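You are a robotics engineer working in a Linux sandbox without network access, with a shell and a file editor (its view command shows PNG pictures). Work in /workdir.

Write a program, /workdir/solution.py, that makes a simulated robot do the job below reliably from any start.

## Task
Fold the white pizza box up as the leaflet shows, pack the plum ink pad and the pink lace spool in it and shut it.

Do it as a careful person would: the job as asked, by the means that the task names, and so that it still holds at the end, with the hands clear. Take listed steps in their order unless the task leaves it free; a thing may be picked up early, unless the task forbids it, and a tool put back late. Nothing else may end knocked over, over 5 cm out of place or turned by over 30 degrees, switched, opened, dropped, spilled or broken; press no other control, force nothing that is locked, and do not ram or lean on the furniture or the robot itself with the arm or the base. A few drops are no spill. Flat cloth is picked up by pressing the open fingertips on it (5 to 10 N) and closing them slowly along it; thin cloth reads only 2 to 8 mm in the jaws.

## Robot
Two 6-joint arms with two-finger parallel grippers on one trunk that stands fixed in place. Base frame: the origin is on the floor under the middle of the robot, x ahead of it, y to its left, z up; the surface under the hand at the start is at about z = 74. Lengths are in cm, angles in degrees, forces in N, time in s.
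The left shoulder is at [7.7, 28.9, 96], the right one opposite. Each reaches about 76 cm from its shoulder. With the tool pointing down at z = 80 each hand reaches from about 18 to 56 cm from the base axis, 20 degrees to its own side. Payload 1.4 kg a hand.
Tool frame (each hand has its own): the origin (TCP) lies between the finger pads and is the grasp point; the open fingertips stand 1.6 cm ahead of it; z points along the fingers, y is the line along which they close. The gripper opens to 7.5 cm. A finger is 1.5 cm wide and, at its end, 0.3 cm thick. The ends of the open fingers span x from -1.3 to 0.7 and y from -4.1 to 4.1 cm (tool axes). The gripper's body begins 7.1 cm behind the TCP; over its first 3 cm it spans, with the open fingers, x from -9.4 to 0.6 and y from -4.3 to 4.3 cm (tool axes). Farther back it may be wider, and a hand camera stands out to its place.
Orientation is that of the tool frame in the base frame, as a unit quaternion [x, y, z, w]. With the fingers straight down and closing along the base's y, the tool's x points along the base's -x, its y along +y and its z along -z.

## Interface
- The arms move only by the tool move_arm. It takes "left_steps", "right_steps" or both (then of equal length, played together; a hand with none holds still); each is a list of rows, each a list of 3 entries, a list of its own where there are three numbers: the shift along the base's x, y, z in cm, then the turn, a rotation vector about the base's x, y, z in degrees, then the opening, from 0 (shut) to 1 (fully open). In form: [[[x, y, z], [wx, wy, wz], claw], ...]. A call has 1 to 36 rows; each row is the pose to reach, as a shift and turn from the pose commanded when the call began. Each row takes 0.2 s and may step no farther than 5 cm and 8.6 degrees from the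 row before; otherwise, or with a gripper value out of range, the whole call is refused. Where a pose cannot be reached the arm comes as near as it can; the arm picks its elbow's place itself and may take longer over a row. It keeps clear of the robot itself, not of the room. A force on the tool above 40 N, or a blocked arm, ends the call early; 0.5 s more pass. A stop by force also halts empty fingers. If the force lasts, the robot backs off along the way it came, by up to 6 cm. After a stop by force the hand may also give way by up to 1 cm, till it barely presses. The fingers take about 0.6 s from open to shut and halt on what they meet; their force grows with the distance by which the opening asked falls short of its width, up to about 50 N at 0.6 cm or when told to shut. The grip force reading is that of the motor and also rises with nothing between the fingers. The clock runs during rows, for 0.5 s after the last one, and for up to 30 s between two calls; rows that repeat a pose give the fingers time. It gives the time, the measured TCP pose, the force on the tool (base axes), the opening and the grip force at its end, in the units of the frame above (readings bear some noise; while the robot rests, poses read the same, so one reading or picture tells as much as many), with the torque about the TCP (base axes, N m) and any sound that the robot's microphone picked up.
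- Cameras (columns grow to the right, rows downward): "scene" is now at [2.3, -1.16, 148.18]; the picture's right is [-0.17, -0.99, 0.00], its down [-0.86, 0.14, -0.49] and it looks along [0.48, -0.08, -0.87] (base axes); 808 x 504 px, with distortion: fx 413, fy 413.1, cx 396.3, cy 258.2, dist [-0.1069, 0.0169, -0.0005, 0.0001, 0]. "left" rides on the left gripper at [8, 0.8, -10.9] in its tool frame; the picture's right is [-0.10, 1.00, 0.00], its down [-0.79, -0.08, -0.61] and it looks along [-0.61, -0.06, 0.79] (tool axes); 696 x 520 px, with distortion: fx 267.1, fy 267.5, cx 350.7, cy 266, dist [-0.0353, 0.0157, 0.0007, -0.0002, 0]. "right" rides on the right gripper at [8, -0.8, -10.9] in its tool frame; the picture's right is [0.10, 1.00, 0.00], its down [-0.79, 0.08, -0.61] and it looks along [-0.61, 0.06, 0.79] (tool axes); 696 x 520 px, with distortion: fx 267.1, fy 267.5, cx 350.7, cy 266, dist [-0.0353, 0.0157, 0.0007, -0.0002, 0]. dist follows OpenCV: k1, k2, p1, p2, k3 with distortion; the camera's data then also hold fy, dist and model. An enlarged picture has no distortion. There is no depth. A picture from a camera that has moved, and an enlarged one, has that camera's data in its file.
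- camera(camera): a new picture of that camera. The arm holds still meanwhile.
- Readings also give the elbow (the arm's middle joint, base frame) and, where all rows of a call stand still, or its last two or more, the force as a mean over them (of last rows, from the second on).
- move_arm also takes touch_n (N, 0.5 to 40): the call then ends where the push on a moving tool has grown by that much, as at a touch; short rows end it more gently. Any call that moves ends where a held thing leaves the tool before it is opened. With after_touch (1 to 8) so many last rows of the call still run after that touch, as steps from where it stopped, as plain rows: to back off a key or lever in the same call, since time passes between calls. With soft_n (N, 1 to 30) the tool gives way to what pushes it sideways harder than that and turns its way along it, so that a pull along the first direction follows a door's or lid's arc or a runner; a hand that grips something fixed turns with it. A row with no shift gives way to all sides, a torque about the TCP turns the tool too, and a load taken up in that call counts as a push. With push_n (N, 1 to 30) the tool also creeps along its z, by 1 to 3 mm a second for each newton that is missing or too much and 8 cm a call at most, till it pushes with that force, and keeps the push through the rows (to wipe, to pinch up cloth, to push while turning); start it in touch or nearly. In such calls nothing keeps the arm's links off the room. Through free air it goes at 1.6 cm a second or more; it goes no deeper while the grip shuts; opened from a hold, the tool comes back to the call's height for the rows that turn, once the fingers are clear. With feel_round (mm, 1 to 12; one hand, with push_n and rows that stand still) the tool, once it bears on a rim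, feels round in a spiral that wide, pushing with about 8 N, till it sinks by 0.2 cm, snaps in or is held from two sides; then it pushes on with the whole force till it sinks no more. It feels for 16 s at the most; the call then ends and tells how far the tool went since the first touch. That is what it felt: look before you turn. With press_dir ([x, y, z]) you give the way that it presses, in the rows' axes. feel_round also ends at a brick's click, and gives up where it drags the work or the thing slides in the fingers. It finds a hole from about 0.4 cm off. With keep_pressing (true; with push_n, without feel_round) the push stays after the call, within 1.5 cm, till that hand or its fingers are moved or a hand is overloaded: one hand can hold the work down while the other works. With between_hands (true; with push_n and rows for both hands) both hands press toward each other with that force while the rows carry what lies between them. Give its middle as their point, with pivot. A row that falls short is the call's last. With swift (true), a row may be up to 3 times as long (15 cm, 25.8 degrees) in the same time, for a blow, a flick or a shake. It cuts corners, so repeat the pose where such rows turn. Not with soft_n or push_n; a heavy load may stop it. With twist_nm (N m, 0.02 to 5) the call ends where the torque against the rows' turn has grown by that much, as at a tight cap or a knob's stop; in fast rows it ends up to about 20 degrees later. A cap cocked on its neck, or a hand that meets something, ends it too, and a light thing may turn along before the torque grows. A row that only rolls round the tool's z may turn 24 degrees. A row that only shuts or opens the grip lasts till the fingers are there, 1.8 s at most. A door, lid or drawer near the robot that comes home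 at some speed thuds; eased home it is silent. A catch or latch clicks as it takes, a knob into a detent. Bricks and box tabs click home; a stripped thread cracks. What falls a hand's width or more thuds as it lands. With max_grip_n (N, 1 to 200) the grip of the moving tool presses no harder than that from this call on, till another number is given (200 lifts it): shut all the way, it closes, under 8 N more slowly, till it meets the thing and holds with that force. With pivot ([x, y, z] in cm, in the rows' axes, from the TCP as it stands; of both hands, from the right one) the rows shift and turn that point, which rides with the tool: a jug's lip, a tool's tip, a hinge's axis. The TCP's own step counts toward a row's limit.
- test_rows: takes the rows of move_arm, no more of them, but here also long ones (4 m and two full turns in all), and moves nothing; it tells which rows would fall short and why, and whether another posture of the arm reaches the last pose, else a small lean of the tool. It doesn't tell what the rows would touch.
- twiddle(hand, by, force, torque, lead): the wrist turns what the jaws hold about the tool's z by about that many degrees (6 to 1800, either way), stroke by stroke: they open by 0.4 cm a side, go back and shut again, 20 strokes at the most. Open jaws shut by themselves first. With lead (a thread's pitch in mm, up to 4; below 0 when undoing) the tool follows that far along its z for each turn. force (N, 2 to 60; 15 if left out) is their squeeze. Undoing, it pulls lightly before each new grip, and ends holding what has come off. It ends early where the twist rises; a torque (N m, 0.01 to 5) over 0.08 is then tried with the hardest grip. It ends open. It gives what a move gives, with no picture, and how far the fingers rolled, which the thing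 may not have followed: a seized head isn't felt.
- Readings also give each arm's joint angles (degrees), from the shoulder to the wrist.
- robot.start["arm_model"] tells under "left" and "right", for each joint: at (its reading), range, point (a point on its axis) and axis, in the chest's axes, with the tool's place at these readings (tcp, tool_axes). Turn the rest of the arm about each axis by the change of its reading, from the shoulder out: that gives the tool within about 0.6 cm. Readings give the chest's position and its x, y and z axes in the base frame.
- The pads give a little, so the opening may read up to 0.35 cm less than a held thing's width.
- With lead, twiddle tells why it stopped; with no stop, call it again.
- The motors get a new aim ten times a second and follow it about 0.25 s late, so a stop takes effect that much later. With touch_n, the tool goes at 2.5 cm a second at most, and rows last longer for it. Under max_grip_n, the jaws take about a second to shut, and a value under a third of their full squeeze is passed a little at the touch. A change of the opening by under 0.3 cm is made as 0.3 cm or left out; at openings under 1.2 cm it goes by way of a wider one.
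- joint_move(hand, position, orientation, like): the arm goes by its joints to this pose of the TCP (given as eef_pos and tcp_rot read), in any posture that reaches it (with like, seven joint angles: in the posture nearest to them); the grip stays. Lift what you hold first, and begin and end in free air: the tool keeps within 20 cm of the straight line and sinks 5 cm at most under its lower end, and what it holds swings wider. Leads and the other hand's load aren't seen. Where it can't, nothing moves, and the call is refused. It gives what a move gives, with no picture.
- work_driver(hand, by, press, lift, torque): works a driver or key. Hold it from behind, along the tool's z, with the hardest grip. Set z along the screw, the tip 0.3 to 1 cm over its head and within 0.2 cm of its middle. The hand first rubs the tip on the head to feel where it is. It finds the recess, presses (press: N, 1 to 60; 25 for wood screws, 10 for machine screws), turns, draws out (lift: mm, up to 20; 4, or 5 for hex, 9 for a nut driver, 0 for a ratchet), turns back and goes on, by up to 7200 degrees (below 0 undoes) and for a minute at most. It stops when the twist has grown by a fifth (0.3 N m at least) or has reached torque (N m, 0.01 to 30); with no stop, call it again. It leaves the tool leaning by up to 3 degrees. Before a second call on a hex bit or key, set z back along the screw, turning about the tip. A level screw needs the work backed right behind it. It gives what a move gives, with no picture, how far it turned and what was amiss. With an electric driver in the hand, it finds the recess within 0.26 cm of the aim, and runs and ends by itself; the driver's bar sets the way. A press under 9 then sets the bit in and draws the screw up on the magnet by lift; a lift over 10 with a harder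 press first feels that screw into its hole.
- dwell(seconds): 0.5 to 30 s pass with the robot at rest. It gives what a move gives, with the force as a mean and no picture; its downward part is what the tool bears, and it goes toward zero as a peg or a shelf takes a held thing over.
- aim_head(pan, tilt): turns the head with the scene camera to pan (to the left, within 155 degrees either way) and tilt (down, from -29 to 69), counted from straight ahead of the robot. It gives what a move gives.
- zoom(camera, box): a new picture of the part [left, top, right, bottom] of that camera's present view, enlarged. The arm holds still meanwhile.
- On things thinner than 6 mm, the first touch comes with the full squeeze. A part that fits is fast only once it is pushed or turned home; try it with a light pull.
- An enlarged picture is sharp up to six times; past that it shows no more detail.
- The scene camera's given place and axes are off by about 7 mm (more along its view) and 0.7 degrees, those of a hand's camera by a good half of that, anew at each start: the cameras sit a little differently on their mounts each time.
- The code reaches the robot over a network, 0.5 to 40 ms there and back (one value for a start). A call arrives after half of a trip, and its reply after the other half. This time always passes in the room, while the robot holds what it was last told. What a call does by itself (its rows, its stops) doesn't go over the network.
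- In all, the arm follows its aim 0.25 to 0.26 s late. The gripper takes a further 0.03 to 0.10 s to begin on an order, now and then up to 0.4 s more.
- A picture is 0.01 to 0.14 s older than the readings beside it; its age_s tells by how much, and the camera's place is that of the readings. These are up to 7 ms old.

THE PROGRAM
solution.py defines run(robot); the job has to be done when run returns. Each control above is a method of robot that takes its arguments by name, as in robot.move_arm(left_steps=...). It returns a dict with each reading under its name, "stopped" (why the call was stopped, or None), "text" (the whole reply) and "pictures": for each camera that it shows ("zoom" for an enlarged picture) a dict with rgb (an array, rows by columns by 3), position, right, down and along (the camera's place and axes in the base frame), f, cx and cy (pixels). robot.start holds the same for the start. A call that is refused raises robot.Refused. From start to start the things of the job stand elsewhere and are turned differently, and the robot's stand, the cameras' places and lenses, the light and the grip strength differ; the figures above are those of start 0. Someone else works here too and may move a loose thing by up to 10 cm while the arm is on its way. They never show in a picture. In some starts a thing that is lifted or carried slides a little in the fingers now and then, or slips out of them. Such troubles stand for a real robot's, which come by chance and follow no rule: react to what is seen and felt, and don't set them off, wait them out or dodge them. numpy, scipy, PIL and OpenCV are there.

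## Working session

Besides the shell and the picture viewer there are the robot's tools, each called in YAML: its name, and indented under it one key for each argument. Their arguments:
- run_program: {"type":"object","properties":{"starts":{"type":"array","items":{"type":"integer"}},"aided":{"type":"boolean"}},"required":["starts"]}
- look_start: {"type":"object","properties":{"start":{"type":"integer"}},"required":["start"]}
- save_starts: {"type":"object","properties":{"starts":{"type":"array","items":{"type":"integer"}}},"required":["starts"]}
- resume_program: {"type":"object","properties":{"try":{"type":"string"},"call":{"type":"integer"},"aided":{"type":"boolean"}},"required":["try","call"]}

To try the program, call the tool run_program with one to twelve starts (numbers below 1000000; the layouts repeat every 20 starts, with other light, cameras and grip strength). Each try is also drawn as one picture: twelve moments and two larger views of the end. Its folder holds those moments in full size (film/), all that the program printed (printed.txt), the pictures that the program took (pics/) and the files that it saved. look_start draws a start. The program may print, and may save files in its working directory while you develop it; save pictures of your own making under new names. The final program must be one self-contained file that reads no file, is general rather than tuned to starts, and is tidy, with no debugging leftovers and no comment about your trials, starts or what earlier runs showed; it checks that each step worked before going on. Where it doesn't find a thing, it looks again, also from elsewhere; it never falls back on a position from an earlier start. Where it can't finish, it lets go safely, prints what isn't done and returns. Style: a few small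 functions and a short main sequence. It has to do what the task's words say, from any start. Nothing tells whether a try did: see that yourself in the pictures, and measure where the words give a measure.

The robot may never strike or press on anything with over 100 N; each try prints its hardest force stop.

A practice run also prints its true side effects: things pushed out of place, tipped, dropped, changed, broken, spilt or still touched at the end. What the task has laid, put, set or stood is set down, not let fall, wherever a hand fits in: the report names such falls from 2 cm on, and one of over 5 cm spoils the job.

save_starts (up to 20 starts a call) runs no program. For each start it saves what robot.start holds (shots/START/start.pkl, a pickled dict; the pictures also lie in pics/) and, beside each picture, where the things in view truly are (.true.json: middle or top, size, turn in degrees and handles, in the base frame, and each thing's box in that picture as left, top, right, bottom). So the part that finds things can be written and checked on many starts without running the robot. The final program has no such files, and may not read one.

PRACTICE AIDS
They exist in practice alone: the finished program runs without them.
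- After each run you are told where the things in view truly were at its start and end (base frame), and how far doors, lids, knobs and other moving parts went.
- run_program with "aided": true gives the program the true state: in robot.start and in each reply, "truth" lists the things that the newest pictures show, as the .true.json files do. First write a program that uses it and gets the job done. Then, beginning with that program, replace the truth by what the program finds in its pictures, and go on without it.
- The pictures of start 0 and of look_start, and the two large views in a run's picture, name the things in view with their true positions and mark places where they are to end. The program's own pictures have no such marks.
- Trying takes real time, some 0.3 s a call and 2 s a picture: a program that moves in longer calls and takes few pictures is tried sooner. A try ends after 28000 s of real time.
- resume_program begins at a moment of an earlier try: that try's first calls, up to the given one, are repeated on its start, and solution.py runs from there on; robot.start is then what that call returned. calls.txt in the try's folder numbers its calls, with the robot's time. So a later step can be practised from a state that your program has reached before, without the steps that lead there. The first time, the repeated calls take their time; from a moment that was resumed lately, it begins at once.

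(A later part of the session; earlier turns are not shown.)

View /workdir/dev/sheet.png

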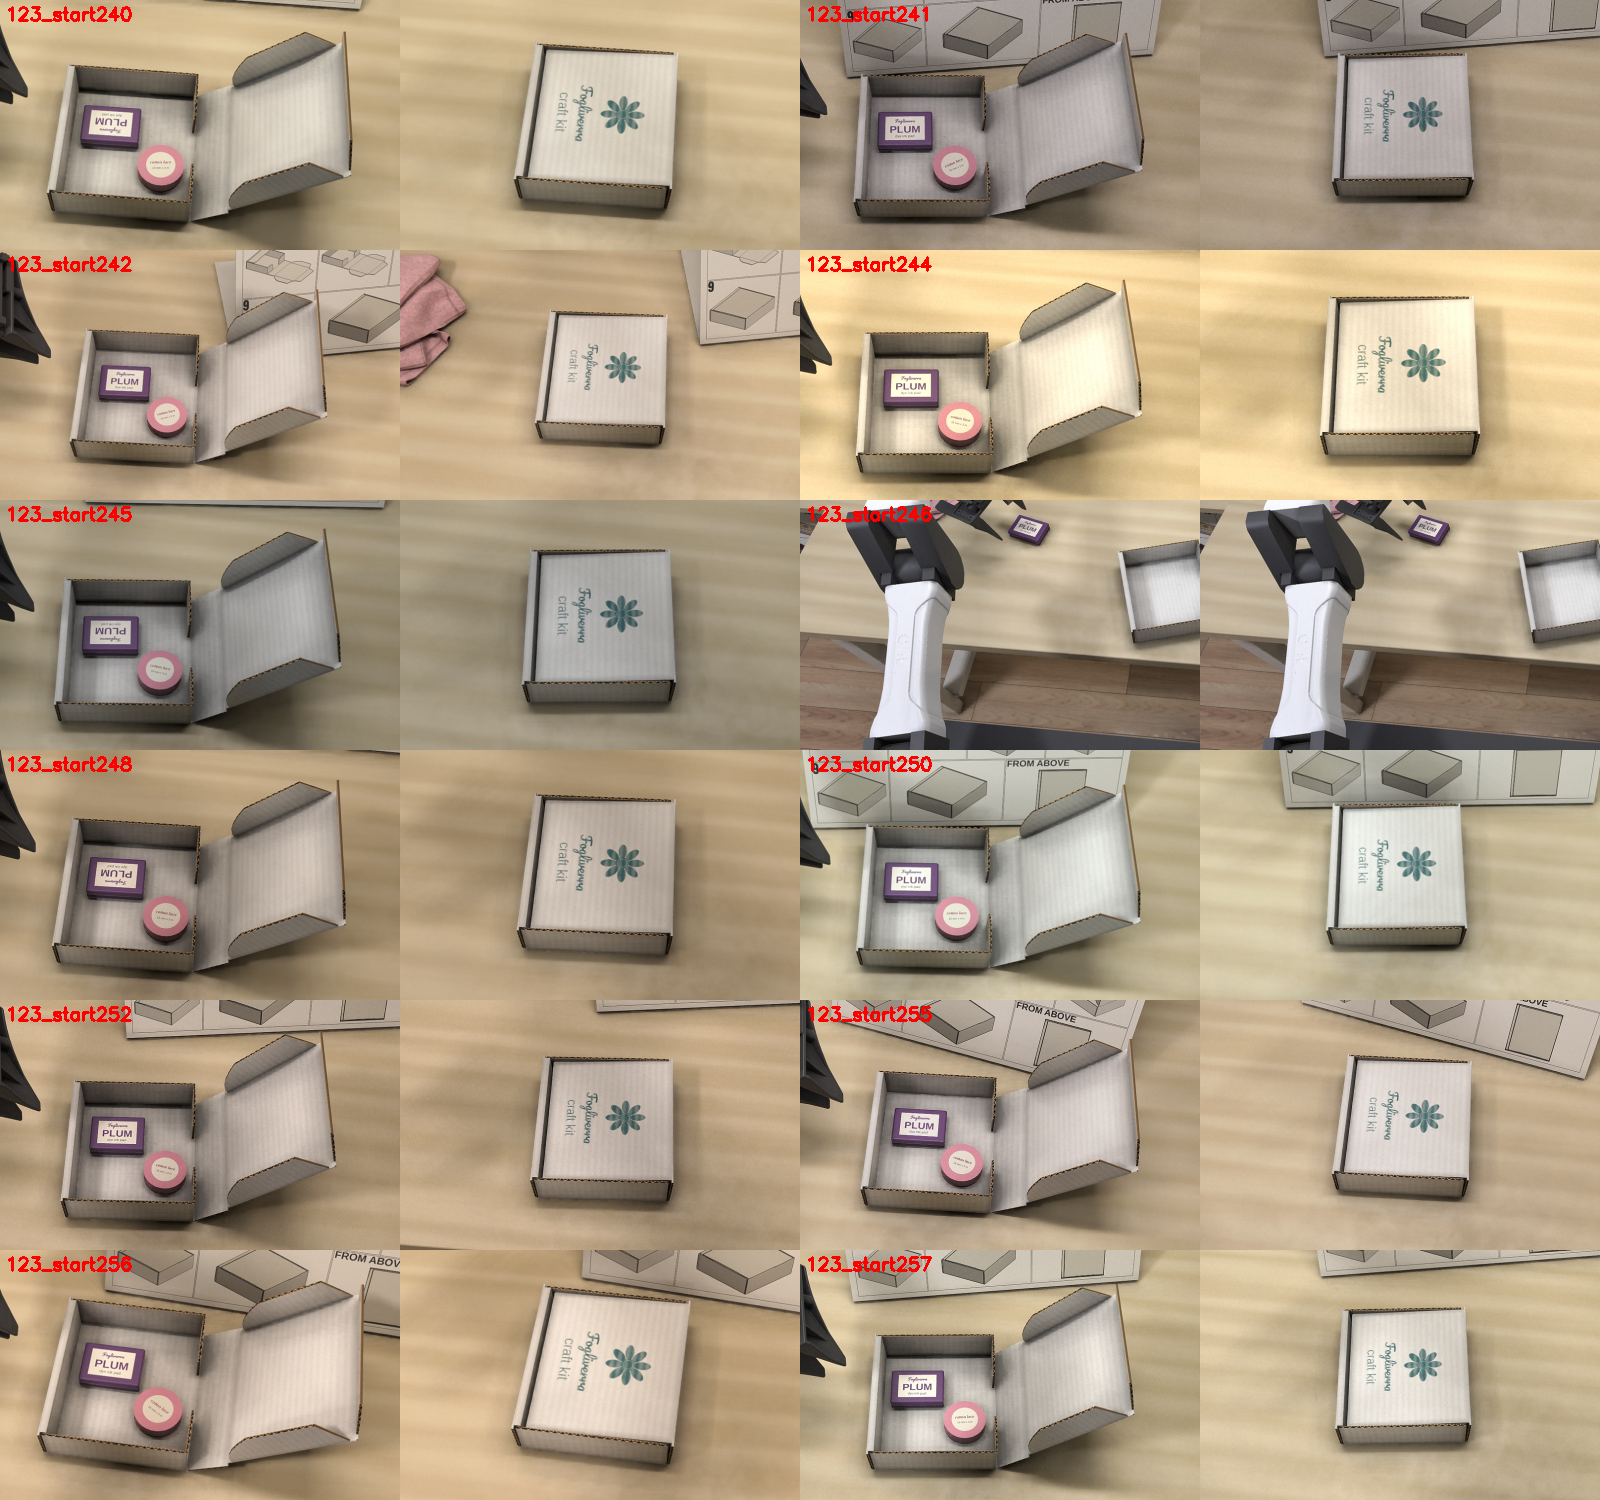

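```bash
cd /workdir && ls runs/123_start246 runs/123_start246/film; ls runs/123_start246/pics | tail -40; cat runs/123_start246/printed.txt; wc -l runs/123_start246/calls.txt; tail -150 runs/123_start246/calls.txt | cut -c1-200
```

```text
runs/123_start246:
calls.txt
film
film.png
pics
printed.txt
solution.py

runs/123_start246/film:
00_0s.png
01_27s.png
02_69s.png
03_125s.png
04_182s.png
05_260s.png
06_370s.png
07_534s.png
08_699s.png
09_872s.png
10_1025s.png
11_1159s.png
439_zoom.json
439_zoom.png
442_zoom.json
442_zoom.png
450_zoom.json
450_zoom.png
454_zoom.json
454_zoom.png
461_zoom.json
461_zoom.png
464_zoom.json
464_zoom.png
468_zoom.json
468_zoom.png
469_zoom.json
469_zoom.png
477_zoom.json
477_zoom.png
478_zoom.json
478_zoom.png
479_zoom.json
479_zoom.png
486_zoom.json
486_zoom.png
487_zoom.json
487_zoom.png
488_zoom.json
488_zoom.png
495_zoom.json
495_zoom.png
496_zoom.json
496_zoom.png
497_zoom.json
497_zoom.png
506_zoom.json
506_zoom.png
507_zoom.json
507_zoom.png
508_zoom.json
508_zoom.png
Broke off an attempt to pack the plum ink pad: stopped in row 17 (left hand): the force on the tool passed its limit at 50 N (the readings are from after the stop); the commanded pose is now the measured one
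Broke off an attempt to pack the plum ink pad: stopped in row 20 (left hand): the force on the tool passed its limit at 43 N (the readings are from after the stop); the commanded pose is now the measured one
Broke off an attempt to pack the plum ink pad: stopped in row 19 (left hand): the force on the tool passed its limit at 40 N (the readings are from after the stop); the commanded pose is now the measured one
Broke off an attempt to pack the plum ink pad: stopped in row 20 (left hand): the force on the tool passed its limit at 40 N (the readings are from after the stop); the commanded pose is now the measured one
Broke off an attempt to pack the plum ink pad: stopped in row 2 (left hand): the force on the tool passed its limit at 40 N (the readings are from after the stop); the commanded pose is now the measured one
Not done: pack the plum ink pad, and what comes after it.
460 runs/123_start246/calls.txt
311 733.5 s move_arm
312 738.3 s move_arm
313 740.8 s move_arm
314 745.4 s move_arm
315 752.9 s dwell
316 757.2 s move_arm
317 759.4 s move_arm
318 761.9 s move_arm
319 763.0 s move_arm
320 767.2 s move_arm
321 767.2 s zoom
322 781.4 s move_arm
323 781.5 s zoom
324 785.6 s move_arm
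325 786.3 s move_arm
326 787.9 s move_arm
327 789.8 s move_arm
328 793.2 s move_arm
329 793.2 s zoom
330 799.1 s move_arm
331 799.2 s zoom
332 802.2 s move_arm
333 804.4 s move_arm
334 808.7 s move_arm
335 812.7 s move_arm
336 818.2 s move_arm
337 821.8 s dwell
338 825.3 s move_arm
339 829.9 s move_arm
340 832.1 s move_arm
341 834.5 s move_arm
342 836.2 s move_arm
343 837.7 s move_arm
344 842.0 s move_arm
345 845.4 s move_arm
346 849.8 s move_arm
347 851.5 s move_arm
348 853.8 s move_arm
349 855.0 s move_arm
350 859.5 s move_arm
351 860.3 s joint_move
352 861.4 s move_arm
353 865.2 s move_arm
354 872.2 s move_arm
355 875.6 s move_arm
356 878.5 s move_arm
357 881.3 s move_arm
358 882.0 s joint_move
359 882.0 s zoom
360 888.7 s move_arm
361 888.7 s zoom
362 892.8 s move_arm
363 893.5 s move_arm
364 895.3 s move_arm
365 900.6 s move_arm
366 902.6 s move_arm
367 904.3 s move_arm
368 906.5 s move_arm
369 908.6 s move_arm
370 916.1 s dwell
371 922.1 s move_arm
372 923.8 s move_arm
373 924.5 s joint_move
374 924.5 s zoom
375 932.5 s move_arm
376 935.1 s move_arm
377 935.1 s zoom
378 939.9 s move_arm
379 945.5 s move_arm
380 947.4 s move_arm
381 952.0 s move_arm
382 963.5 s dwell
383 967.3 s move_arm
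384 970.6 s move_arm
385 970.6 s zoom
386 980.3 s move_arm
387 981.8 s move_arm
388 981.9 s zoom
389 986.3 s move_arm
390 990.7 s move_arm
391 992.6 s move_arm
392 997.2 s move_arm
393 1008.7 s dwell
394 1012.5 s move_arm
395 1015.8 s move_arm
396 1015.9 s zoom
397 1024.5 s move_arm
398 1027.0 s move_arm
399 1027.1 s zoom
400 1033.8 s move_arm
401 1039.5 s move_arm
402 1043.9 s move_arm
403 1051.4 s dwell
404 1055.8 s move_arm
405 1059.3 s move_arm
406 1059.3 s zoom
407 1066.4 s move_arm
408 1069.1 s move_arm
409 1069.1 s zoom
410 1074.8 s move_arm
411 1078.5 s move_arm
412 1078.5 s zoom
413 1079.8 s zoom
414 1084.5 s move_arm
415 1086.3 s move_arm
416 1087.1 s move_arm
417 1087.8 s joint_move
418 1088.6 s move_arm
419 1092.3 s move_arm
420 1093.0 s joint_move
421 1093.0 s zoom
422 1096.7 s zoom
423 1096.9 s zoom
424 1103.1 s move_arm
425 1103.9 s move_arm
426 1104.6 s joint_move
427 1106.2 s move_arm
428 1110.2 s move_arm
429 1110.9 s joint_move
430 1111.0 s zoom
431 1114.1 s zoom
432 1114.3 s zoom
433 1119.6 s move_arm
434 1120.4 s move_arm
435 1121.1 s joint_move
436 1122.0 s move_arm
437 1126.0 s move_arm
438 1126.7 s joint_move
439 1126.7 s zoom
440 1129.7 s zoom
441 1129.9 s zoom
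442 1136.4 s move_arm
443 1137.1 s move_arm
444 1137.9 s joint_move
445 1139.6 s move_arm
446 1140.8 s move_arm
447 1141.8 s move_arm
448 1142.7 s move_arm
449 1142.8 s zoom
450 1146.8 s zoom
451 1147.1 s zoom
452 1148.6 s move_arm
453 1149.3 s move_arm
454 1150.0 s joint_move
455 1151.8 s move_arm
456 1155.7 s move_arm
457 1156.5 s joint_move
458 1157.2 s move_arm
459 1158.0 s joint_move
460 1158.7 s move_arm
```

View /workdir/runs/123_start246/film.png

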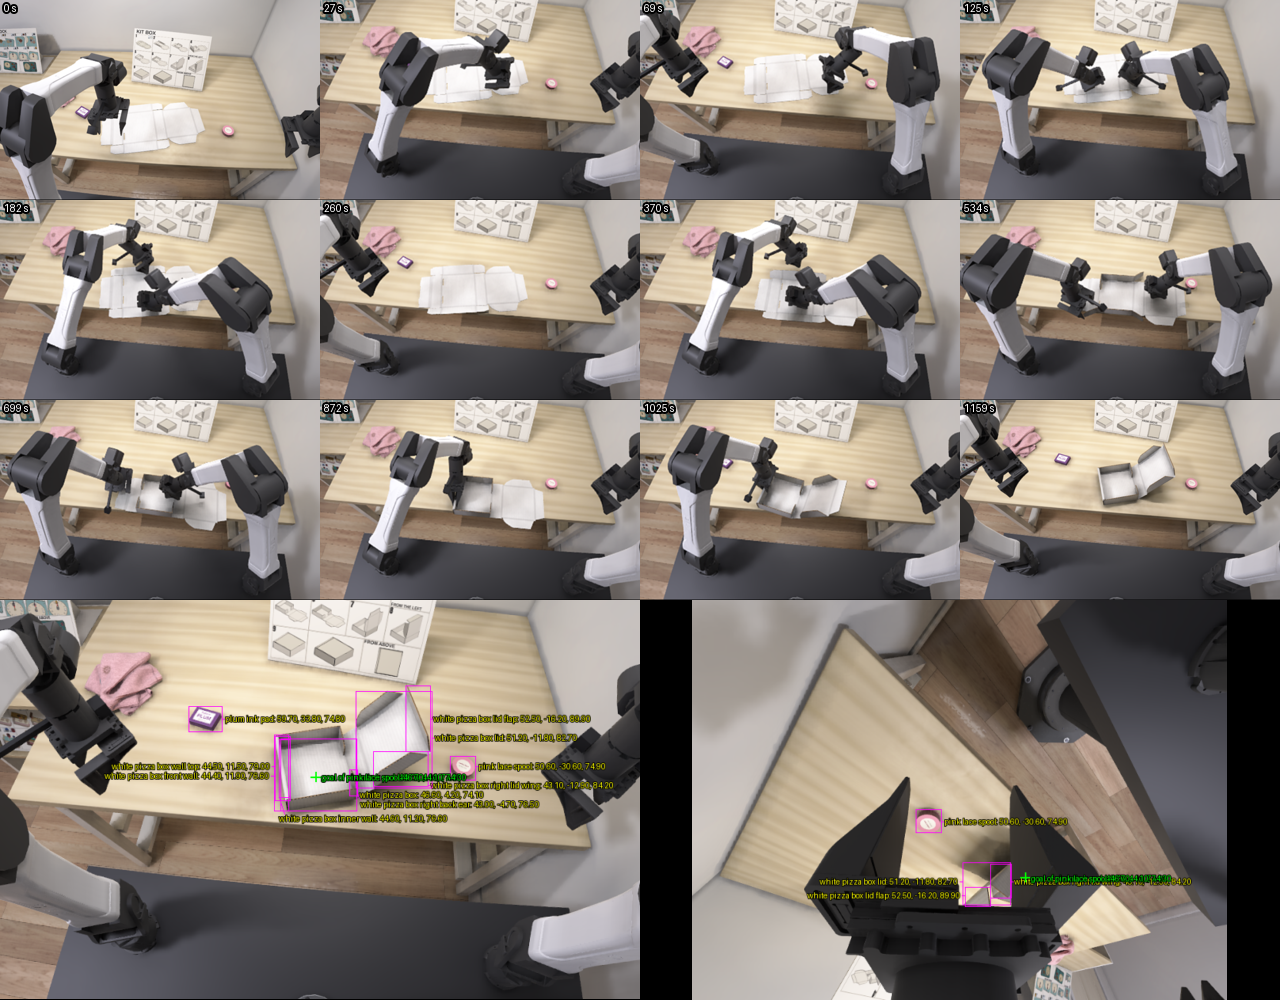

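```bash
cd /workdir && cat src/a_geometry.py
```

```text
"""Folds a flat pizza box blank, packs an ink pad and a lace spool in it and shuts it.

Lengths are in cm, angles in degrees, forces in N. The box frame has its origin under the middle
of the box's floor, u away from the robot, v toward the front wall (the robot's left) and w up.
"""
import copy
import math
import re
from collections import Counter, namedtuple
from contextlib import suppress
from functools import partial

import cv2
import numpy as np
from scipy.ndimage import map_coordinates
from scipy.optimize import least_squares, minimize
from scipy.spatial.distance import cdist
from scipy.spatial.transform import Rotation

TABLE = 74.0
CARD = 0.28
X, Y, UP = np.eye(3)


class Unfinished(Exception):
    """A step of the job cannot be done."""


# ---------------------------------------------------------------- geometry

def cs(angle):
    return math.cos(math.radians(angle)), math.sin(math.radians(angle))


def unit(vector):
    return np.asarray(vector, float) / np.linalg.norm(vector)


def turn(vector):
    """Rotation matrix of a rotation vector in degrees."""
    return cv2.Rodrigues(np.radians(np.asarray(vector, float)))[0]


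def turn_of(R):
    skew = np.array([R[2, 1] - R[1, 2], R[0, 2] - R[2, 0], R[1, 0] - R[0, 1]]) / 2
    sine = math.hypot(*skew)
    return skew * math.degrees(math.atan2(sine, (np.trace(R) - 1) / 2)) / max(sine, 1e-12)


def box_at(x, y, yaw):
    """The box frame of a box that lies at this place on the table."""
    return np.array([x, y, TABLE]), turn(yaw * UP)


def place_of(box):
    return np.array([box[0][0], box[0][1], math.degrees(math.atan2(box[1][1, 0], box[1][0, 0]))])


def cut_pattern():
    """The blank's panels: name -> (parent, point on the crease, crease axis, outline lying flat)."""
    def mirrored(half):
        return half + [(-u, v) for u, v in half[::-1]]

    panels = {
        "floor": (None, (0, 0), X, mirrored([(8.65, -7.9), (8.65, 7.9)])),
        "front": ("floor", (0, 7.9), X, mirrored([(8.75, 7.9), (8.75, 12.72)])),
        "top": ("front", (0, 12.72), X, mirrored([(8.38, 12.72), (8.35, 13.4)])),
        "inner": ("top", (0, 13.4), X, mirrored([(8.35, 13.4), (8.08, 17.95), (6.5, 17.95), (6.3, 18.25),
                                                 (3.2, 18.25), (3.0, 17.95)])),
        "back": ("floor", (0, -7.9), -X, mirrored([(8.65, -12.7), (8.65, -7.9)])),
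        "lid": ("back", (0, -12.7), -X, mirrored([(8.22, -27.47), (8.22, -12.7)])),
        "flap": ("lid", (0, -27.5), -X, mirrored([(6.55, -31.38), (7.7, -27.5)])),
    }
    wall = [(8.65, -7.58), (13.45, -7.58), (13.45, 7.58), (8.65, 7.58)]
    front_ear = [(8.95, 7.58), (13.25, 7.58), (13.25, 11.6), (12.3, 13.53), (8.95, 13.53)]
    back_ear = [(8.95, -13.03), (12.27, -13.03), (13.25, -11.1), (13.25, -7.58), (8.95, -7.58)]
    wing = [(8.22, -26.62), (12.15, -25.2), (12.15, -17.6), (11.0, -15.4), (9.8, -14.0), (8.9, -13.4), (8.22, -13.3)]
    for s, side in SIDE.items():
        for name, parent, point, axis, outline in (
                (side, "floor", (s * 8.65, 0), -s * Y, wall),
                (side + " front ear", side, (0, 7.58), X, front_ear),
                (side + " back ear", side, (0, -7.58), -X, back_ear),
                (side + " wing", "lid", (s * 8.2, 0), -s * Y, wing)):
            panels[name] = (parent, point, axis, [(s * u, v) for u, v in outline][::s])
    return panels


SIDE = {1: "far", -1: "near"}
PANELS = cut_pattern()


def folded(angles):
    """Rotation and shift that take each flat panel to its place in the box frame."""
    placed = {None: (np.eye(3), CARD / 2 * UP)}
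    for name, (parent, point, axis, _) in PANELS.items():
        R, p = turn(axis * angles.get(name, 0.0)), np.array([*point, 0.0])
        placed[name] = (placed[parent][0] @ R, placed[parent][0] @ (p - R @ p) + placed[parent][1])
    del placed[None]
    return placed


def corners(box, angles):
    points = [np.array(PANELS[name][3]) @ R[:, :2].T + t for name, (R, t) in folded(angles).items()]
    return np.vstack(points) @ box[1].T + box[0]


# ---------------------------------------------------------------- the arms

HANDS = ("left", "right")
SIGN = {"left": 1, "right": -1}
OTHER = {"left": "right", "right": "left"}
DOWN = np.diag([-1.0, 1.0, -1.0])
LIMITS = np.array([[-148, 173], [-88, 118], [22, 169], [-88, 88], [2, 178], [-118, 118]], float)
WRIST_TO_TCP = np.array([4.4, 0.0, 16.63])
TIP = np.array([0.62, 0.0, 1.52])                    # a fingertip's corner on the camera's side
HEEL = np.array([-1.0, 0.0, 1.52])                   # its other corner
PALM = np.array([-9.4, 0.0, -6.0])                   # the edge of the plate that the fingers stand on
SERVO = np.array([330, 345, 360, 14, 12, 10])        # N m / rad; this give shows in the readings
FLEX = np.array([1600, 2100, 1100, 105, 115, 100])   # N m / rad; this give does not
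OPEN = 7.5

# Spheres (frame, x, y, z, radius); the frames are the tool's, the wrist's and the forearm's.
ARM_SPHERES = np.array([
    [0, -8.9, 3.2, -8.8, 0.5], [0, -8.9, -3.2, -8.8, 0.5], [0, -1.1, 3.2, -7.5, 0.7], [0, -1.1, -3.2, -7.5, 0.7],
    [0, -4.5, 1.8, -14.1, 1.7], [0, -4.5, -1.8, -14.1, 1.7], [0, 8.0, 0.0, -11.6, 1.8], [1, 7.7, 1.6, -1.2, 1.9],
    [1, 0.0, 0.3, 1.1, 3.7], [1, 6.6, -0.1, -0.1, 3.3], [2, 1.2, 1.9, 0.7, 3.1], [2, 1.0, -0.2, -0.8, 4.7],
    [2, -5.3, 0.6, 0.1, 4.3], [2, -15.3, -2.7, -1.2, 3.6]])
FINGER_SPHERES = np.array([
    [0, 0.0, 0.6, 1.1, 0.6], [0, -2.8, 1.0, -2.3, 0.8], [0, -0.2, 2.4, -4.6, 0.6], [0, -9.2, 2.1, -5.9, 0.6], [0, -5.5, 2.3, -4.3, 0.6]])
TRUNK_CORNER = np.array([16.2, 85.5])                # x and z of the trunk's front top edge

Links = namedtuple("Links", "p R frames points axes")


def links(hand, q):
    """Forward kinematics."""
    s = SIGN[hand]
    foot, base = np.array([6, 30 * s, 96.0]), turn(-s * q[0] * UP)
    fore, pitch = base @ turn((q[1] + q[2] - 90) * Y), base @ turn((q[1] + q[2] + q[3] - 180) * Y)
    shoulder = foot + 2 * base[:, 0]
    elbow = shoulder + base @ turn(q[1] * Y) @ [0, 0, 26.4]
    knuckle = elbow + fore @ [24.5, 0, 6.0]
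    wrist = knuckle - 7.4 * pitch[:, 2]
    yawed = pitch @ turn(s * (q[4] - 90) * X)
    R = yawed @ turn(s * q[5] * UP) @ DOWN
    p = wrist + R @ WRIST_TO_TCP
    return Links(p, R, ((p, R), (wrist, pitch), (knuckle, fore)), (foot, shoulder, elbow, knuckle, wrist, wrist),
                 (-s * UP, base[:, 1], base[:, 1], base[:, 1], s * pitch[:, 0], s * yawed[:, 2]))


def joints(hand, p, R):
    """Inverse kinematics; beyond its reach the arm is stretched out."""
    s = SIGN[hand]
    w = p - R @ WRIST_TO_TCP - [6, 30 * s, 96]
    heading = math.degrees(math.atan2(w[1], w[0]))
    M = turn(-heading * UP) @ R @ DOWN
    pitch = math.atan2(M[0, 2], M[2, 2])
    r, z = math.hypot(w[0], w[1]) - 2 + 7.4 * math.sin(pitch), w[2] + 7.4 * math.cos(pitch)
    upper, lower = 26.4, math.hypot(24.5, 6)
    d = min(max(math.hypot(r, z), 2.0), upper + lower - 1e-6)
    shoulder = math.atan2(r, z) - math.acos((upper**2 + d**2 - lower**2) / (2 * upper * d))
    elbow = math.pi - math.acos((upper**2 + lower**2 - d**2) / (2 * upper * lower)) + math.atan2(6, 24.5)
    return np.degrees([-s * math.radians(heading), shoulder, elbow, pitch + math.pi - shoulder - elbow,
                       math.pi / 2 - s * math.asin(np.clip(M[1, 2], -1, 1)), s * math.atan2(M[1, 0], M[1, 1])])


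def within_limits(q):
    """How far each joint is from its nearer end."""
    return np.minimum(q - LIMITS[:, 0], LIMITS[:, 1] - q)


def torques(hand, q, tip, force):
    """Joint torques that press the tool's point tip on something with this force."""
    arm = links(hand, q)
    return np.cross(arm.axes, arm.p + arm.R @ tip - np.array(arm.points)) @ force / 100


def spheres(hand, postures, opening):
    """Centres and radii of the spheres that make up the arm, in all these postures."""
    table = np.vstack([ARM_SPHERES, *((FINGER_SPHERES + [0, 0, opening / 2, 0, 0]) * [1, 1, side, 1, 1] for side in (1, -1))])
    arms = [links(hand, q) for q in postures]
    p, R = (np.array([[frame[part] for frame in arm.frames] for arm in arms])[:, table[:, 0].astype(int)] for part in (0, 1))
    return (p + (R @ table[:, 1:4, None])[..., 0]).reshape(-1, 3), np.tile(table[:, 4], len(postures))


def gap_between(a, b):
    return (cdist(a[0], b[0]) - a[1][:, None] - b[1]).min()


def attitude(azimuth, lean=0.0, tilt=0.0):
    """Tool pointing down with its camera toward azimuth, leaning that way and tilted sideways."""
    return turn(azimuth * UP) @ turn(tilt * X) @ turn(lean * Y) @ np.diag([1.0, -1.0, -1.0])


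def facing(azimuth, lean, tilt, toward):
    """Attitude with the gripper's body tilted toward a direction, and the finger on that side."""
    finger = int(np.sign(attitude(azimuth)[:, 1] @ toward))
    return attitude(azimuth, lean, finger * tilt), finger


class ArmModel:
    """Where the tool and its camera truly are, for a pose as the motors read it.

    The parameters are the foot's shift (3) and lean (2), the joints' offsets (6) and sag (4)
    and the camera's shift (3) and turn (3) on its mount.
    """
    MEAN = np.r_[np.zeros(4), -1.2, np.zeros(6), 0.25, 0.55, 0.9, -0.5, np.zeros(6)]
    SPREAD = np.r_[2, 2, 2, 0.7, 0.9, 2, 2, 2, 4, 3, 3, 0.15, 0.2, 0.2, 0.3, 0.35, 0.35, 0.35, 0.4, 0.4, 0.4]

    def __init__(self, hand):
        self.hand, self.x = hand, self.MEAN.copy()

    def tool(self, q, x=None):
        x = self.x if x is None else x
        wrist = -cs(q[1] + q[2] + q[3] - 180)[1]
        elbow = 0.7 * cs(q[1] + q[2] - 104)[0] + 0.3 * wrist
        sag = x[11:15] * [cs(q[1])[1] + elbow, elbow, wrist, cs(q[4] - 90)[1]]
        arm = links(self.hand, q + x[5:11] + np.r_[0, sag, 0])
        foot, lean = np.array([6, 30 * SIGN[self.hand], 92.0]), turn([x[3], x[4], 0])
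        return foot + x[:3] + lean @ (arm.p - foot), lean @ arm.R

    def order(self, way):
        """The pose to command so that the tool truly gets to this way point and presses as asked."""
        p, R = way.p, way.R
        for _ in range(3):
            got_p, got_R = self.tool(joints(self.hand, p, R))
            p, R = p + way.p - got_p, way.R @ got_R.T @ R
        q = joints(self.hand, p, R)
        give = np.degrees(torques(self.hand, q, way.tip, way.force) * (1 / SERVO + 1 / FLEX)) if way.force.any() else 0
        return links(self.hand, q + give)[:2]

    def mounted(self, cam, read, tool, x):
        p, R = read[1].T @ (cam.p - read[0]) + x[15:18], turn(x[18:]) @ read[1].T @ cam.R
        return cam.at(tool[0] + tool[1] @ p, tool[1] @ R)

    def camera(self, cam, read):
        return self.mounted(cam, read, self.tool(joints(self.hand, *read)), self.x)

    def learn(self, fingertips, views):
        """Fits the model to sights of the hand's own fingertips and of the flat blank."""
        def residuals(z):
            x = self.MEAN + z * self.SPREAD
            out = [z]
            for cam, read, points, pixels in fingertips:
                out.append((self.mounted(cam, read, (np.zeros(3), np.eye(3)), x).pixels(points) - pixels).ravel() / 0.5)
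            for cam, read, q, seen, centre, weight in views:
                now = self.mounted(cam, read, self.tool(q, x), x)
                R = now.R @ seen.R.T
                out.append(weight @ np.r_[now.p - centre - R @ (seen.p - centre), turn_of(R)])
            return np.concatenate(out)

        result = least_squares(residuals, (self.x - self.MEAN) / self.SPREAD, loss="soft_l1", f_scale=2.5, max_nfev=8)
        self.x = self.MEAN + result.x * self.SPREAD
        return result.fun[len(self.x):]
```

```bash
cd /workdir && cat src/c_cell.py
```

```text
# ---------------------------------------------------------------- the robot and what it knows

Way = namedtuple("Way", "p R opening tip force")
Hold = namedtuple("Hold", "hand way")
WORLD = box_at(0, 0, 0)
SWING_SHARES = (0, 0.06, 0.12, 0.2, 0.3, 0.42)
ROOMY_PLACES = np.array([[40.0, 6.0, 0.0], [40.0, 14.0, -16.0]])


class Stopped(Exception):
    """A move did not end as planned; the step has to be begun anew."""


def way_in(frame, point, R, opening=0.0, finger=0, force=(0, 0, 0), part=TIP):
    """A way point: a finger's tip (0: the middle between both) at this point, pressing with this force."""
    tip, R = part + finger * opening / 2 * Y, frame[1] @ R
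    return Way(frame[0] + frame[1] @ point - R @ tip, R, opening, tip, frame[1] @ force)


def in_step(ways):
    """Pairs up the hands' way points; a hand that has run out of them stays at its last."""
    count = max(map(len, ways.values()))
    return [{hand: own[min(i, len(own) - 1)] for hand, own in ways.items()} for i in range(count)]


def parked(hand):
    return way_in(WORLD, (30, 42 * SIGN[hand], 22), attitude(140 * SIGN[hand]), OPEN)


class Cell:
    def __init__(self, robot):
        self.robot, self.reply = robot, robot.start
        self.model = {hand: ArmModel(hand) for hand in HANDS}
        self.aim = {hand: self.read(hand) for hand in HANDS}
        self.opening, self.unsure = dict.fromkeys(HANDS, OPEN), set(HANDS)
        self.box, self.angles = box_at(*ROOMY_PLACES[0]), dict.fromkeys(PANELS, 0.0)
        self.eye, self.obstacles, self.distances, self.table_edge = None, np.zeros(GRID.shape[:2], np.uint8), None, 0.0
        self.white, self.bare, self.items, self.clicks = 1.0, None, {}, 0
        self.hold = self.pinch = self.in_hand = None

    def call(self, control, **arguments):
        try:
            self.reply = {**self.reply, **getattr(self.robot, control)(**arguments)}
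        except self.robot.Refused as why:
            raise Stopped(why) from why
        self.clicks += self.reply["text"].count("click")
        return self.reply

    def wait(self, seconds):
        self.call("dwell", seconds=seconds)

    def read(self, hand):
        return np.array(self.reply[hand + "_eef_pos"], float), Rotation.from_quat(self.reply[hand + "_tcp_rot"]).as_matrix()

    def width(self, hand):
        return self.reply[hand + "_width"]

    def check_grip(self, hand, what, width, tolerance=0.8):
        if abs(self.width(hand) - width) > tolerance:
            raise Stopped(f"the {what} is not in the fingers")

    def feel(self, hand, tip):
        """Where this point of the tool truly is and the force that it exerts, from the joints' give."""
        q = joints(hand, *self.read(hand))
        give = joints(hand, *self.aim[hand]) - q
        p, R = self.model[hand].tool(q - give * SERVO / FLEX)
        weight = np.array([1, 1, 1, 7, 7, 7])
        return p + R @ tip, np.linalg.lstsq(torques(hand, q, tip, np.eye(3)) * weight[:, None], weight * SERVO * np.radians(give), rcond=None)[0]

    def miss(self, hand, way):
        """How far the fingertip is from this way point."""
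        return math.dist(self.feel(hand, way.tip)[0], way.p + way.R @ way.tip)

    def way(self, *arguments, **options):
        return way_in(self.box, *arguments, **options)

    def in_reach(self, hand, way):
        """The way point, changed as far as the joints' ends call for."""
        model = self.model[hand]
        q = np.clip(joints(hand, *model.order(way)), LIMITS[:, 0] + 4, LIMITS[:, 1] - 4)
        return Way(*model.tool(q), *way[2:])

    def swing(self, hand, way):
        """Way points that take the hand to this one by an even turn of its joints."""
        model = self.model[hand]
        start, end = joints(hand, *self.aim[hand]), joints(hand, *model.order(way))
        stops = np.linspace(start, end, int(abs(end - start).max() / 7) + 2)[1:-1]
        return [Way(*model.tool(q), way.opening, TIP, np.zeros(3)) for q in stops] + [way]

    def move(self, ways, cm=3.0, deg=7.5, **options):
        """Takes each hand through its way points, at most cm and deg a row."""
        goals = [{hand: (*self.model[hand].order(way), way.opening) for hand, way in stage.items()} for stage in in_step(ways)]
        for _ in range(12):
            rows = self.rows_through(goals, cm, deg)
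            goals = self.play(rows[:36], options) + rows[36:]
            if not goals:
                return
        raise Stopped("the move does not come to an end")

    def rows_through(self, goals, cm, deg):
        rows, last, goal = [], dict(self.aim), {}
        for change in goals:
            goal = {**goal, **change}
            legs = {hand: (p - last[hand][0], turn_of(R @ last[hand][1].T)) for hand, (p, R, _) in goal.items()}
            count = max(1, *(math.ceil(max(np.linalg.norm(shift) / cm, np.linalg.norm(spin) / deg) - 1e-3) for shift, spin in legs.values()))
            rows += [{hand: (last[hand][0] + shift * i / count, turn(spin * i / count) @ last[hand][1], goal[hand][2])
                      for hand, (shift, spin) in legs.items()} for i in range(1, count + 1)]
            last.update(goal)
        return rows

    def play(self, rows, options):
        """One call of move_arm. Returns the rows that are left if it ended because card slid out of the jaws."""
        steps = {hand + "_steps": [[(row[hand][0] - self.aim[hand][0]).tolist(), turn_of(row[hand][1] @ self.aim[hand][1].T).tolist(),
                                    min(row[hand][2] / OPEN, 1.0)] for row in rows] for hand in rows[0]}
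        reply = self.call("move_arm", **steps, **options)
        short = re.search(r"out of reach.*?row (\d+).*", reply["text"])
        for row in rows[:int(short[1]) - 1] if short else rows:
            self.aim.update({hand: goal[:2] for hand, goal in row.items()})
        self.opening.update({hand: goal[2] for hand, goal in rows[-1].items()})
        meant = {hand: (*self.aim[hand], self.opening[hand]) for hand in HANDS}
        if reply["stopped"]:
            self.aim = {hand: self.read(hand) for hand in HANDS}
        if reply["stopped"] or short:
            self.unsure = set(HANDS)
        if reply["stopped"] and "left the tool" in reply["stopped"]:
            row = re.search(r"row (\d+)", reply["stopped"])
            return [{**meant, **rest} for rest in rows[min(int(row[1]) if row else 36, len(rows)) - 1:]]
        if reply["stopped"] or short:
            raise Stopped(reply["stopped"] or short[0])
        return []

    def go(self, hand, ways, **options):
        self.move({hand: ways}, **options)

    def park(self, *hands):
        """Takes the hands aside. After a stop only a move by the joints makes the commanded pose known again."""
        self.move({hand: self.swing(hand, parked(hand)) for hand in hands}, cm=4.5, deg=8.4)
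        for hand in sorted(self.unsure & set(hands)):
            p, R = self.aim[hand]
            with suppress(Stopped):
                self.call("joint_move", hand=hand, position=p.tolist(), orientation=Rotation.from_matrix(R).as_quat().tolist())
                self.unsure.remove(hand)

    def touch(self, hand, way):
        """Lowers the fingertip on to the surface at this way point and corrects the arm's height by it."""
        in_air = np.clip(self.feel(hand, way.tip)[1][2], -4, 0)
        for depth in np.arange(0, 1.7, 0.2):
            self.go(hand, [way._replace(p=way.p - depth * UP)] * 2, cm=0.4)
            tip, force = self.feel(hand, way.tip)
            if force[2] < in_air - 6:
                self.model[hand].x[2] -= tip[2] - (way.p + way.R @ way.tip)[2]
                return
        raise Stopped("nothing under the fingertip")

    def picture(self, around, half=120):
        """An enlarged picture of these points from the head."""
        pixels = self.eye.pixels(around)
        size = np.array(self.eye.image.shape[1::-1])
        half = min(max(half, *((np.ptp(pixels, axis=0) / 2 + 18) * [1, 1.6])), 300) * np.array([1, 1 / 1.6])
        middle = np.clip((pixels.min(0) + pixels.max(0)) / 2, half, size - half)
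        reply = self.call("zoom", camera="scene", box=[int(edge) for edge in (*(middle - half), *(middle + half))])
        return Camera(reply["pictures"]["zoom"]).at(self.eye.p, self.eye.R)

    def hidden(self, cam):
        return hidden_by_robot(cam, [links(hand, joints(hand, *self.read(hand))) for hand in HANDS])

    def evidence(self, cam):
        return card_evidence(cam, self.hidden(cam), self.white)

    def look(self, *free, **expected):
        """Measures the box's place and the named creases anew; returns how far the box has moved."""
        before, place, angles = corners(self.box, {})[:4], place_of(self.box), {**self.angles, **expected}
        for tries in range(4):
            lost = tries == 1 and fit < 0.9
            cam = self.picture(corners(box_at(*place), angles), 220 if lost else 120)
            rows, columns = np.array([(20, 90), (20, 170), (80, 90), (80, 170)]).T
            lift = cv2.getPerspectiveTransform(np.float32([columns, rows]).T.copy(), np.float32(cam.pixels(GRID[rows, columns])))
            faces, backdrop = self.evidence(cam), cv2.warpPerspective(self.obstacles, lift, cam.image.shape[1::-1])
            if lost:
                place, angles = search_box(cam, faces, backdrop, place_of(self.box), {**self.angles, **expected}), {**self.angles, **expected}
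            found, bent, fit = fit_box(cam, faces, backdrop, place, angles, [*free, *expected])
            settled, place, angles = math.dist(found[:2], place[:2]) < 2 and not lost, found, {**angles, **bent}
            if settled and fit > 0.8:
                self.box, self.angles = box_at(*place), angles
                return np.linalg.norm(corners(self.box, {})[:4] - before, axis=1).max()
        raise Stopped("the box does not look as it should")

    def make_sure(self):
        """Ends the step if the box is no longer where the hands are heading."""
        if self.look() > 1.5:
            raise Stopped("the box has been moved")

    def clearance(self, points, berth=0.0):
        """How far each point is from the leaflet, which leans back, and from the items with this berth round them."""
        height = points[:, 2] - TABLE
        cells = (points[:, :2] - 0.45 * height[:, None] * [1, 0] - GRID[0, 0, :2]) / CELL
        gaps = [0.9 * map_coordinates(self.distances, cells.T, order=1, mode="nearest")]
        for item, place in self.items.values():
            beside = abs((points - [*place[:2], TABLE]) @ turn(place[2] * UP))[:, :2] - item.rim.max(0)[:2]
            gaps.append(np.maximum(beside.max(1) - berth, height - item.height - 3 * berth))
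        return np.min(gaps, axis=0)


class Rehearsal(Cell):
    """Takes down the poses of a step without moving, to judge where the box should lie for it."""

    def __init__(self, cell, act, berth=0.0, refusals=""):
        self.__dict__.update(cell.__dict__, angles=dict(cell.angles), stages=[{}], latest={}, swung=[], shapes=[], berth=berth)
        self.caution = {limit: 1.5 * refusals.count(words) for limit, words in (("trunk", "body"), ("arms", "other arm"), ("joints", "joint"))}
        self.look()
        act(self)

    def call(self, control, **arguments):
        return self.reply

    def swing(self, hand, way):
        self.swung.append(way)
        return [way]

    def move(self, ways, **options):
        stages = in_step(ways)
        self.latest = stages[-1]
        for stage in stages:
            known = self.stages[-1]
            change = max(np.linalg.norm(way.p - known[hand].p) / 3 + np.linalg.norm(way.R - known[hand].R) / 0.5
                         + np.linalg.norm(way.force - known[hand].force) / 8 if hand in known else 9 for hand, way in stage.items())
            if change > (0.3 if stage is stages[-1] else 1):
                self.stages.append({**known, **stage})

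    def park(self, *hands):
        self.swung += [way for hand, way in self.stages[-1].items() if hand in hands]
        self.stages.append({hand: way for hand, way in self.stages[-1].items() if hand not in hands})

    def check_grip(self, *expected):
        pass

    def touch(self, hand, way):
        self.go(hand, [way])

    def feel(self, hand, tip):
        way = self.latest[hand]
        return way.p + way.R @ tip, way.force

    def look(self, *free, **expected):
        self.angles.update(expected)
        self.shapes.append(skin_of(WORLD, self.angles) - WORLD[0])
        return 0.0

    def margins(self, place):
        """The room (about in cm) that the step has with the box at this place, by what limits it."""
        box = box_at(*place)
        R = box[1] @ self.box[1].T
        shape = np.vstack(self.shapes) @ box[1].T + box[0]
        found = {"table": [place[0] - 5.5 - self.table_edge + 1], "things": [self.clearance(shape, self.berth).min()],
                 "joints": [], "trunk": [], "arms": [9]}
        solids = {}
        for stage in self.stages:
            for hand, way in stage.items():
                if id(way) not in solids:
                    there = way._replace(p=box[0] + R @ (way.p - self.box[0]), R=R @ way.R, force=R @ way.force)
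                    solids[id(way)] = self.judge(hand, there, any(way is other for other in self.swung), found)
            if len(stage) == 2:
                found["arms"] += [gap_between(*pair) - 0.7 for pair in zip(*(solids[id(way)] for way in stage.values()))]
        return {limit: min(values) - self.caution.get(limit, 0) for limit, values in found.items()}

    def judge(self, hand, way, swung, found):
        """Notes the room that the arm has at a way point and on its swing there. Returns its spheres, as told and as they truly are."""
        told, true, rest = (joints(hand, *pose) for pose in (self.model[hand].order(way), way[:2], parked(hand)[:2]))
        found["table"].append(2 + (way.p[0] - self.table_edge - 1) * np.clip(-way.force[2] / 8, 0, 1))
        found["joints"].append((within_limits(told) / [3, 3, 7, 3, 3, 3]).min() - math.dist(links(hand, true).p, way.p))
        told, true = (spheres(hand, [q + share * (rest - q) for share in (SWING_SHARES if swung else (0,))], way.opening) for q in (told, true))
        for centres, radii in (told, true):
            beyond = centres[:, ::2] - TRUNK_CORNER
            found["trunk"].append((np.hypot(*np.maximum(beyond, 0).T) + np.minimum(beyond.max(1), 0) - radii).min() - 1.1)
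        found["things"].append((self.clearance(true[0], 1) - true[1]).min())
        return told, true

    def best_place(self):
        """Where the box lies now if there is room enough, else the nearest place with more of it."""
        here = place_of(self.box)

        def crowding(place):
            room = np.array(list(self.margins(place).values()))
            detour = np.linalg.norm((place - np.array([here, ROOMY_PLACES[0]])) * [1, 1, 0.3], axis=1).sum()
            return np.log(np.exp(-2 * room).sum() + 0.4) / 2 + 0.008 * detour + (place[2] / 45) ** 4

        if min(self.margins(here).values()) > 0.9:
            return here
        start = min(here, *ROOMY_PLACES, key=crowding)
        simplex = np.vstack([start, start + np.diag([4, -5, 10])])
        best = minimize(crowding, start, method="Nelder-Mead", options=dict(initial_simplex=simplex, maxfev=70, xatol=0.4, fatol=0.01))
        return best.x if best.fun < crowding(here) - 0.1 else here
```

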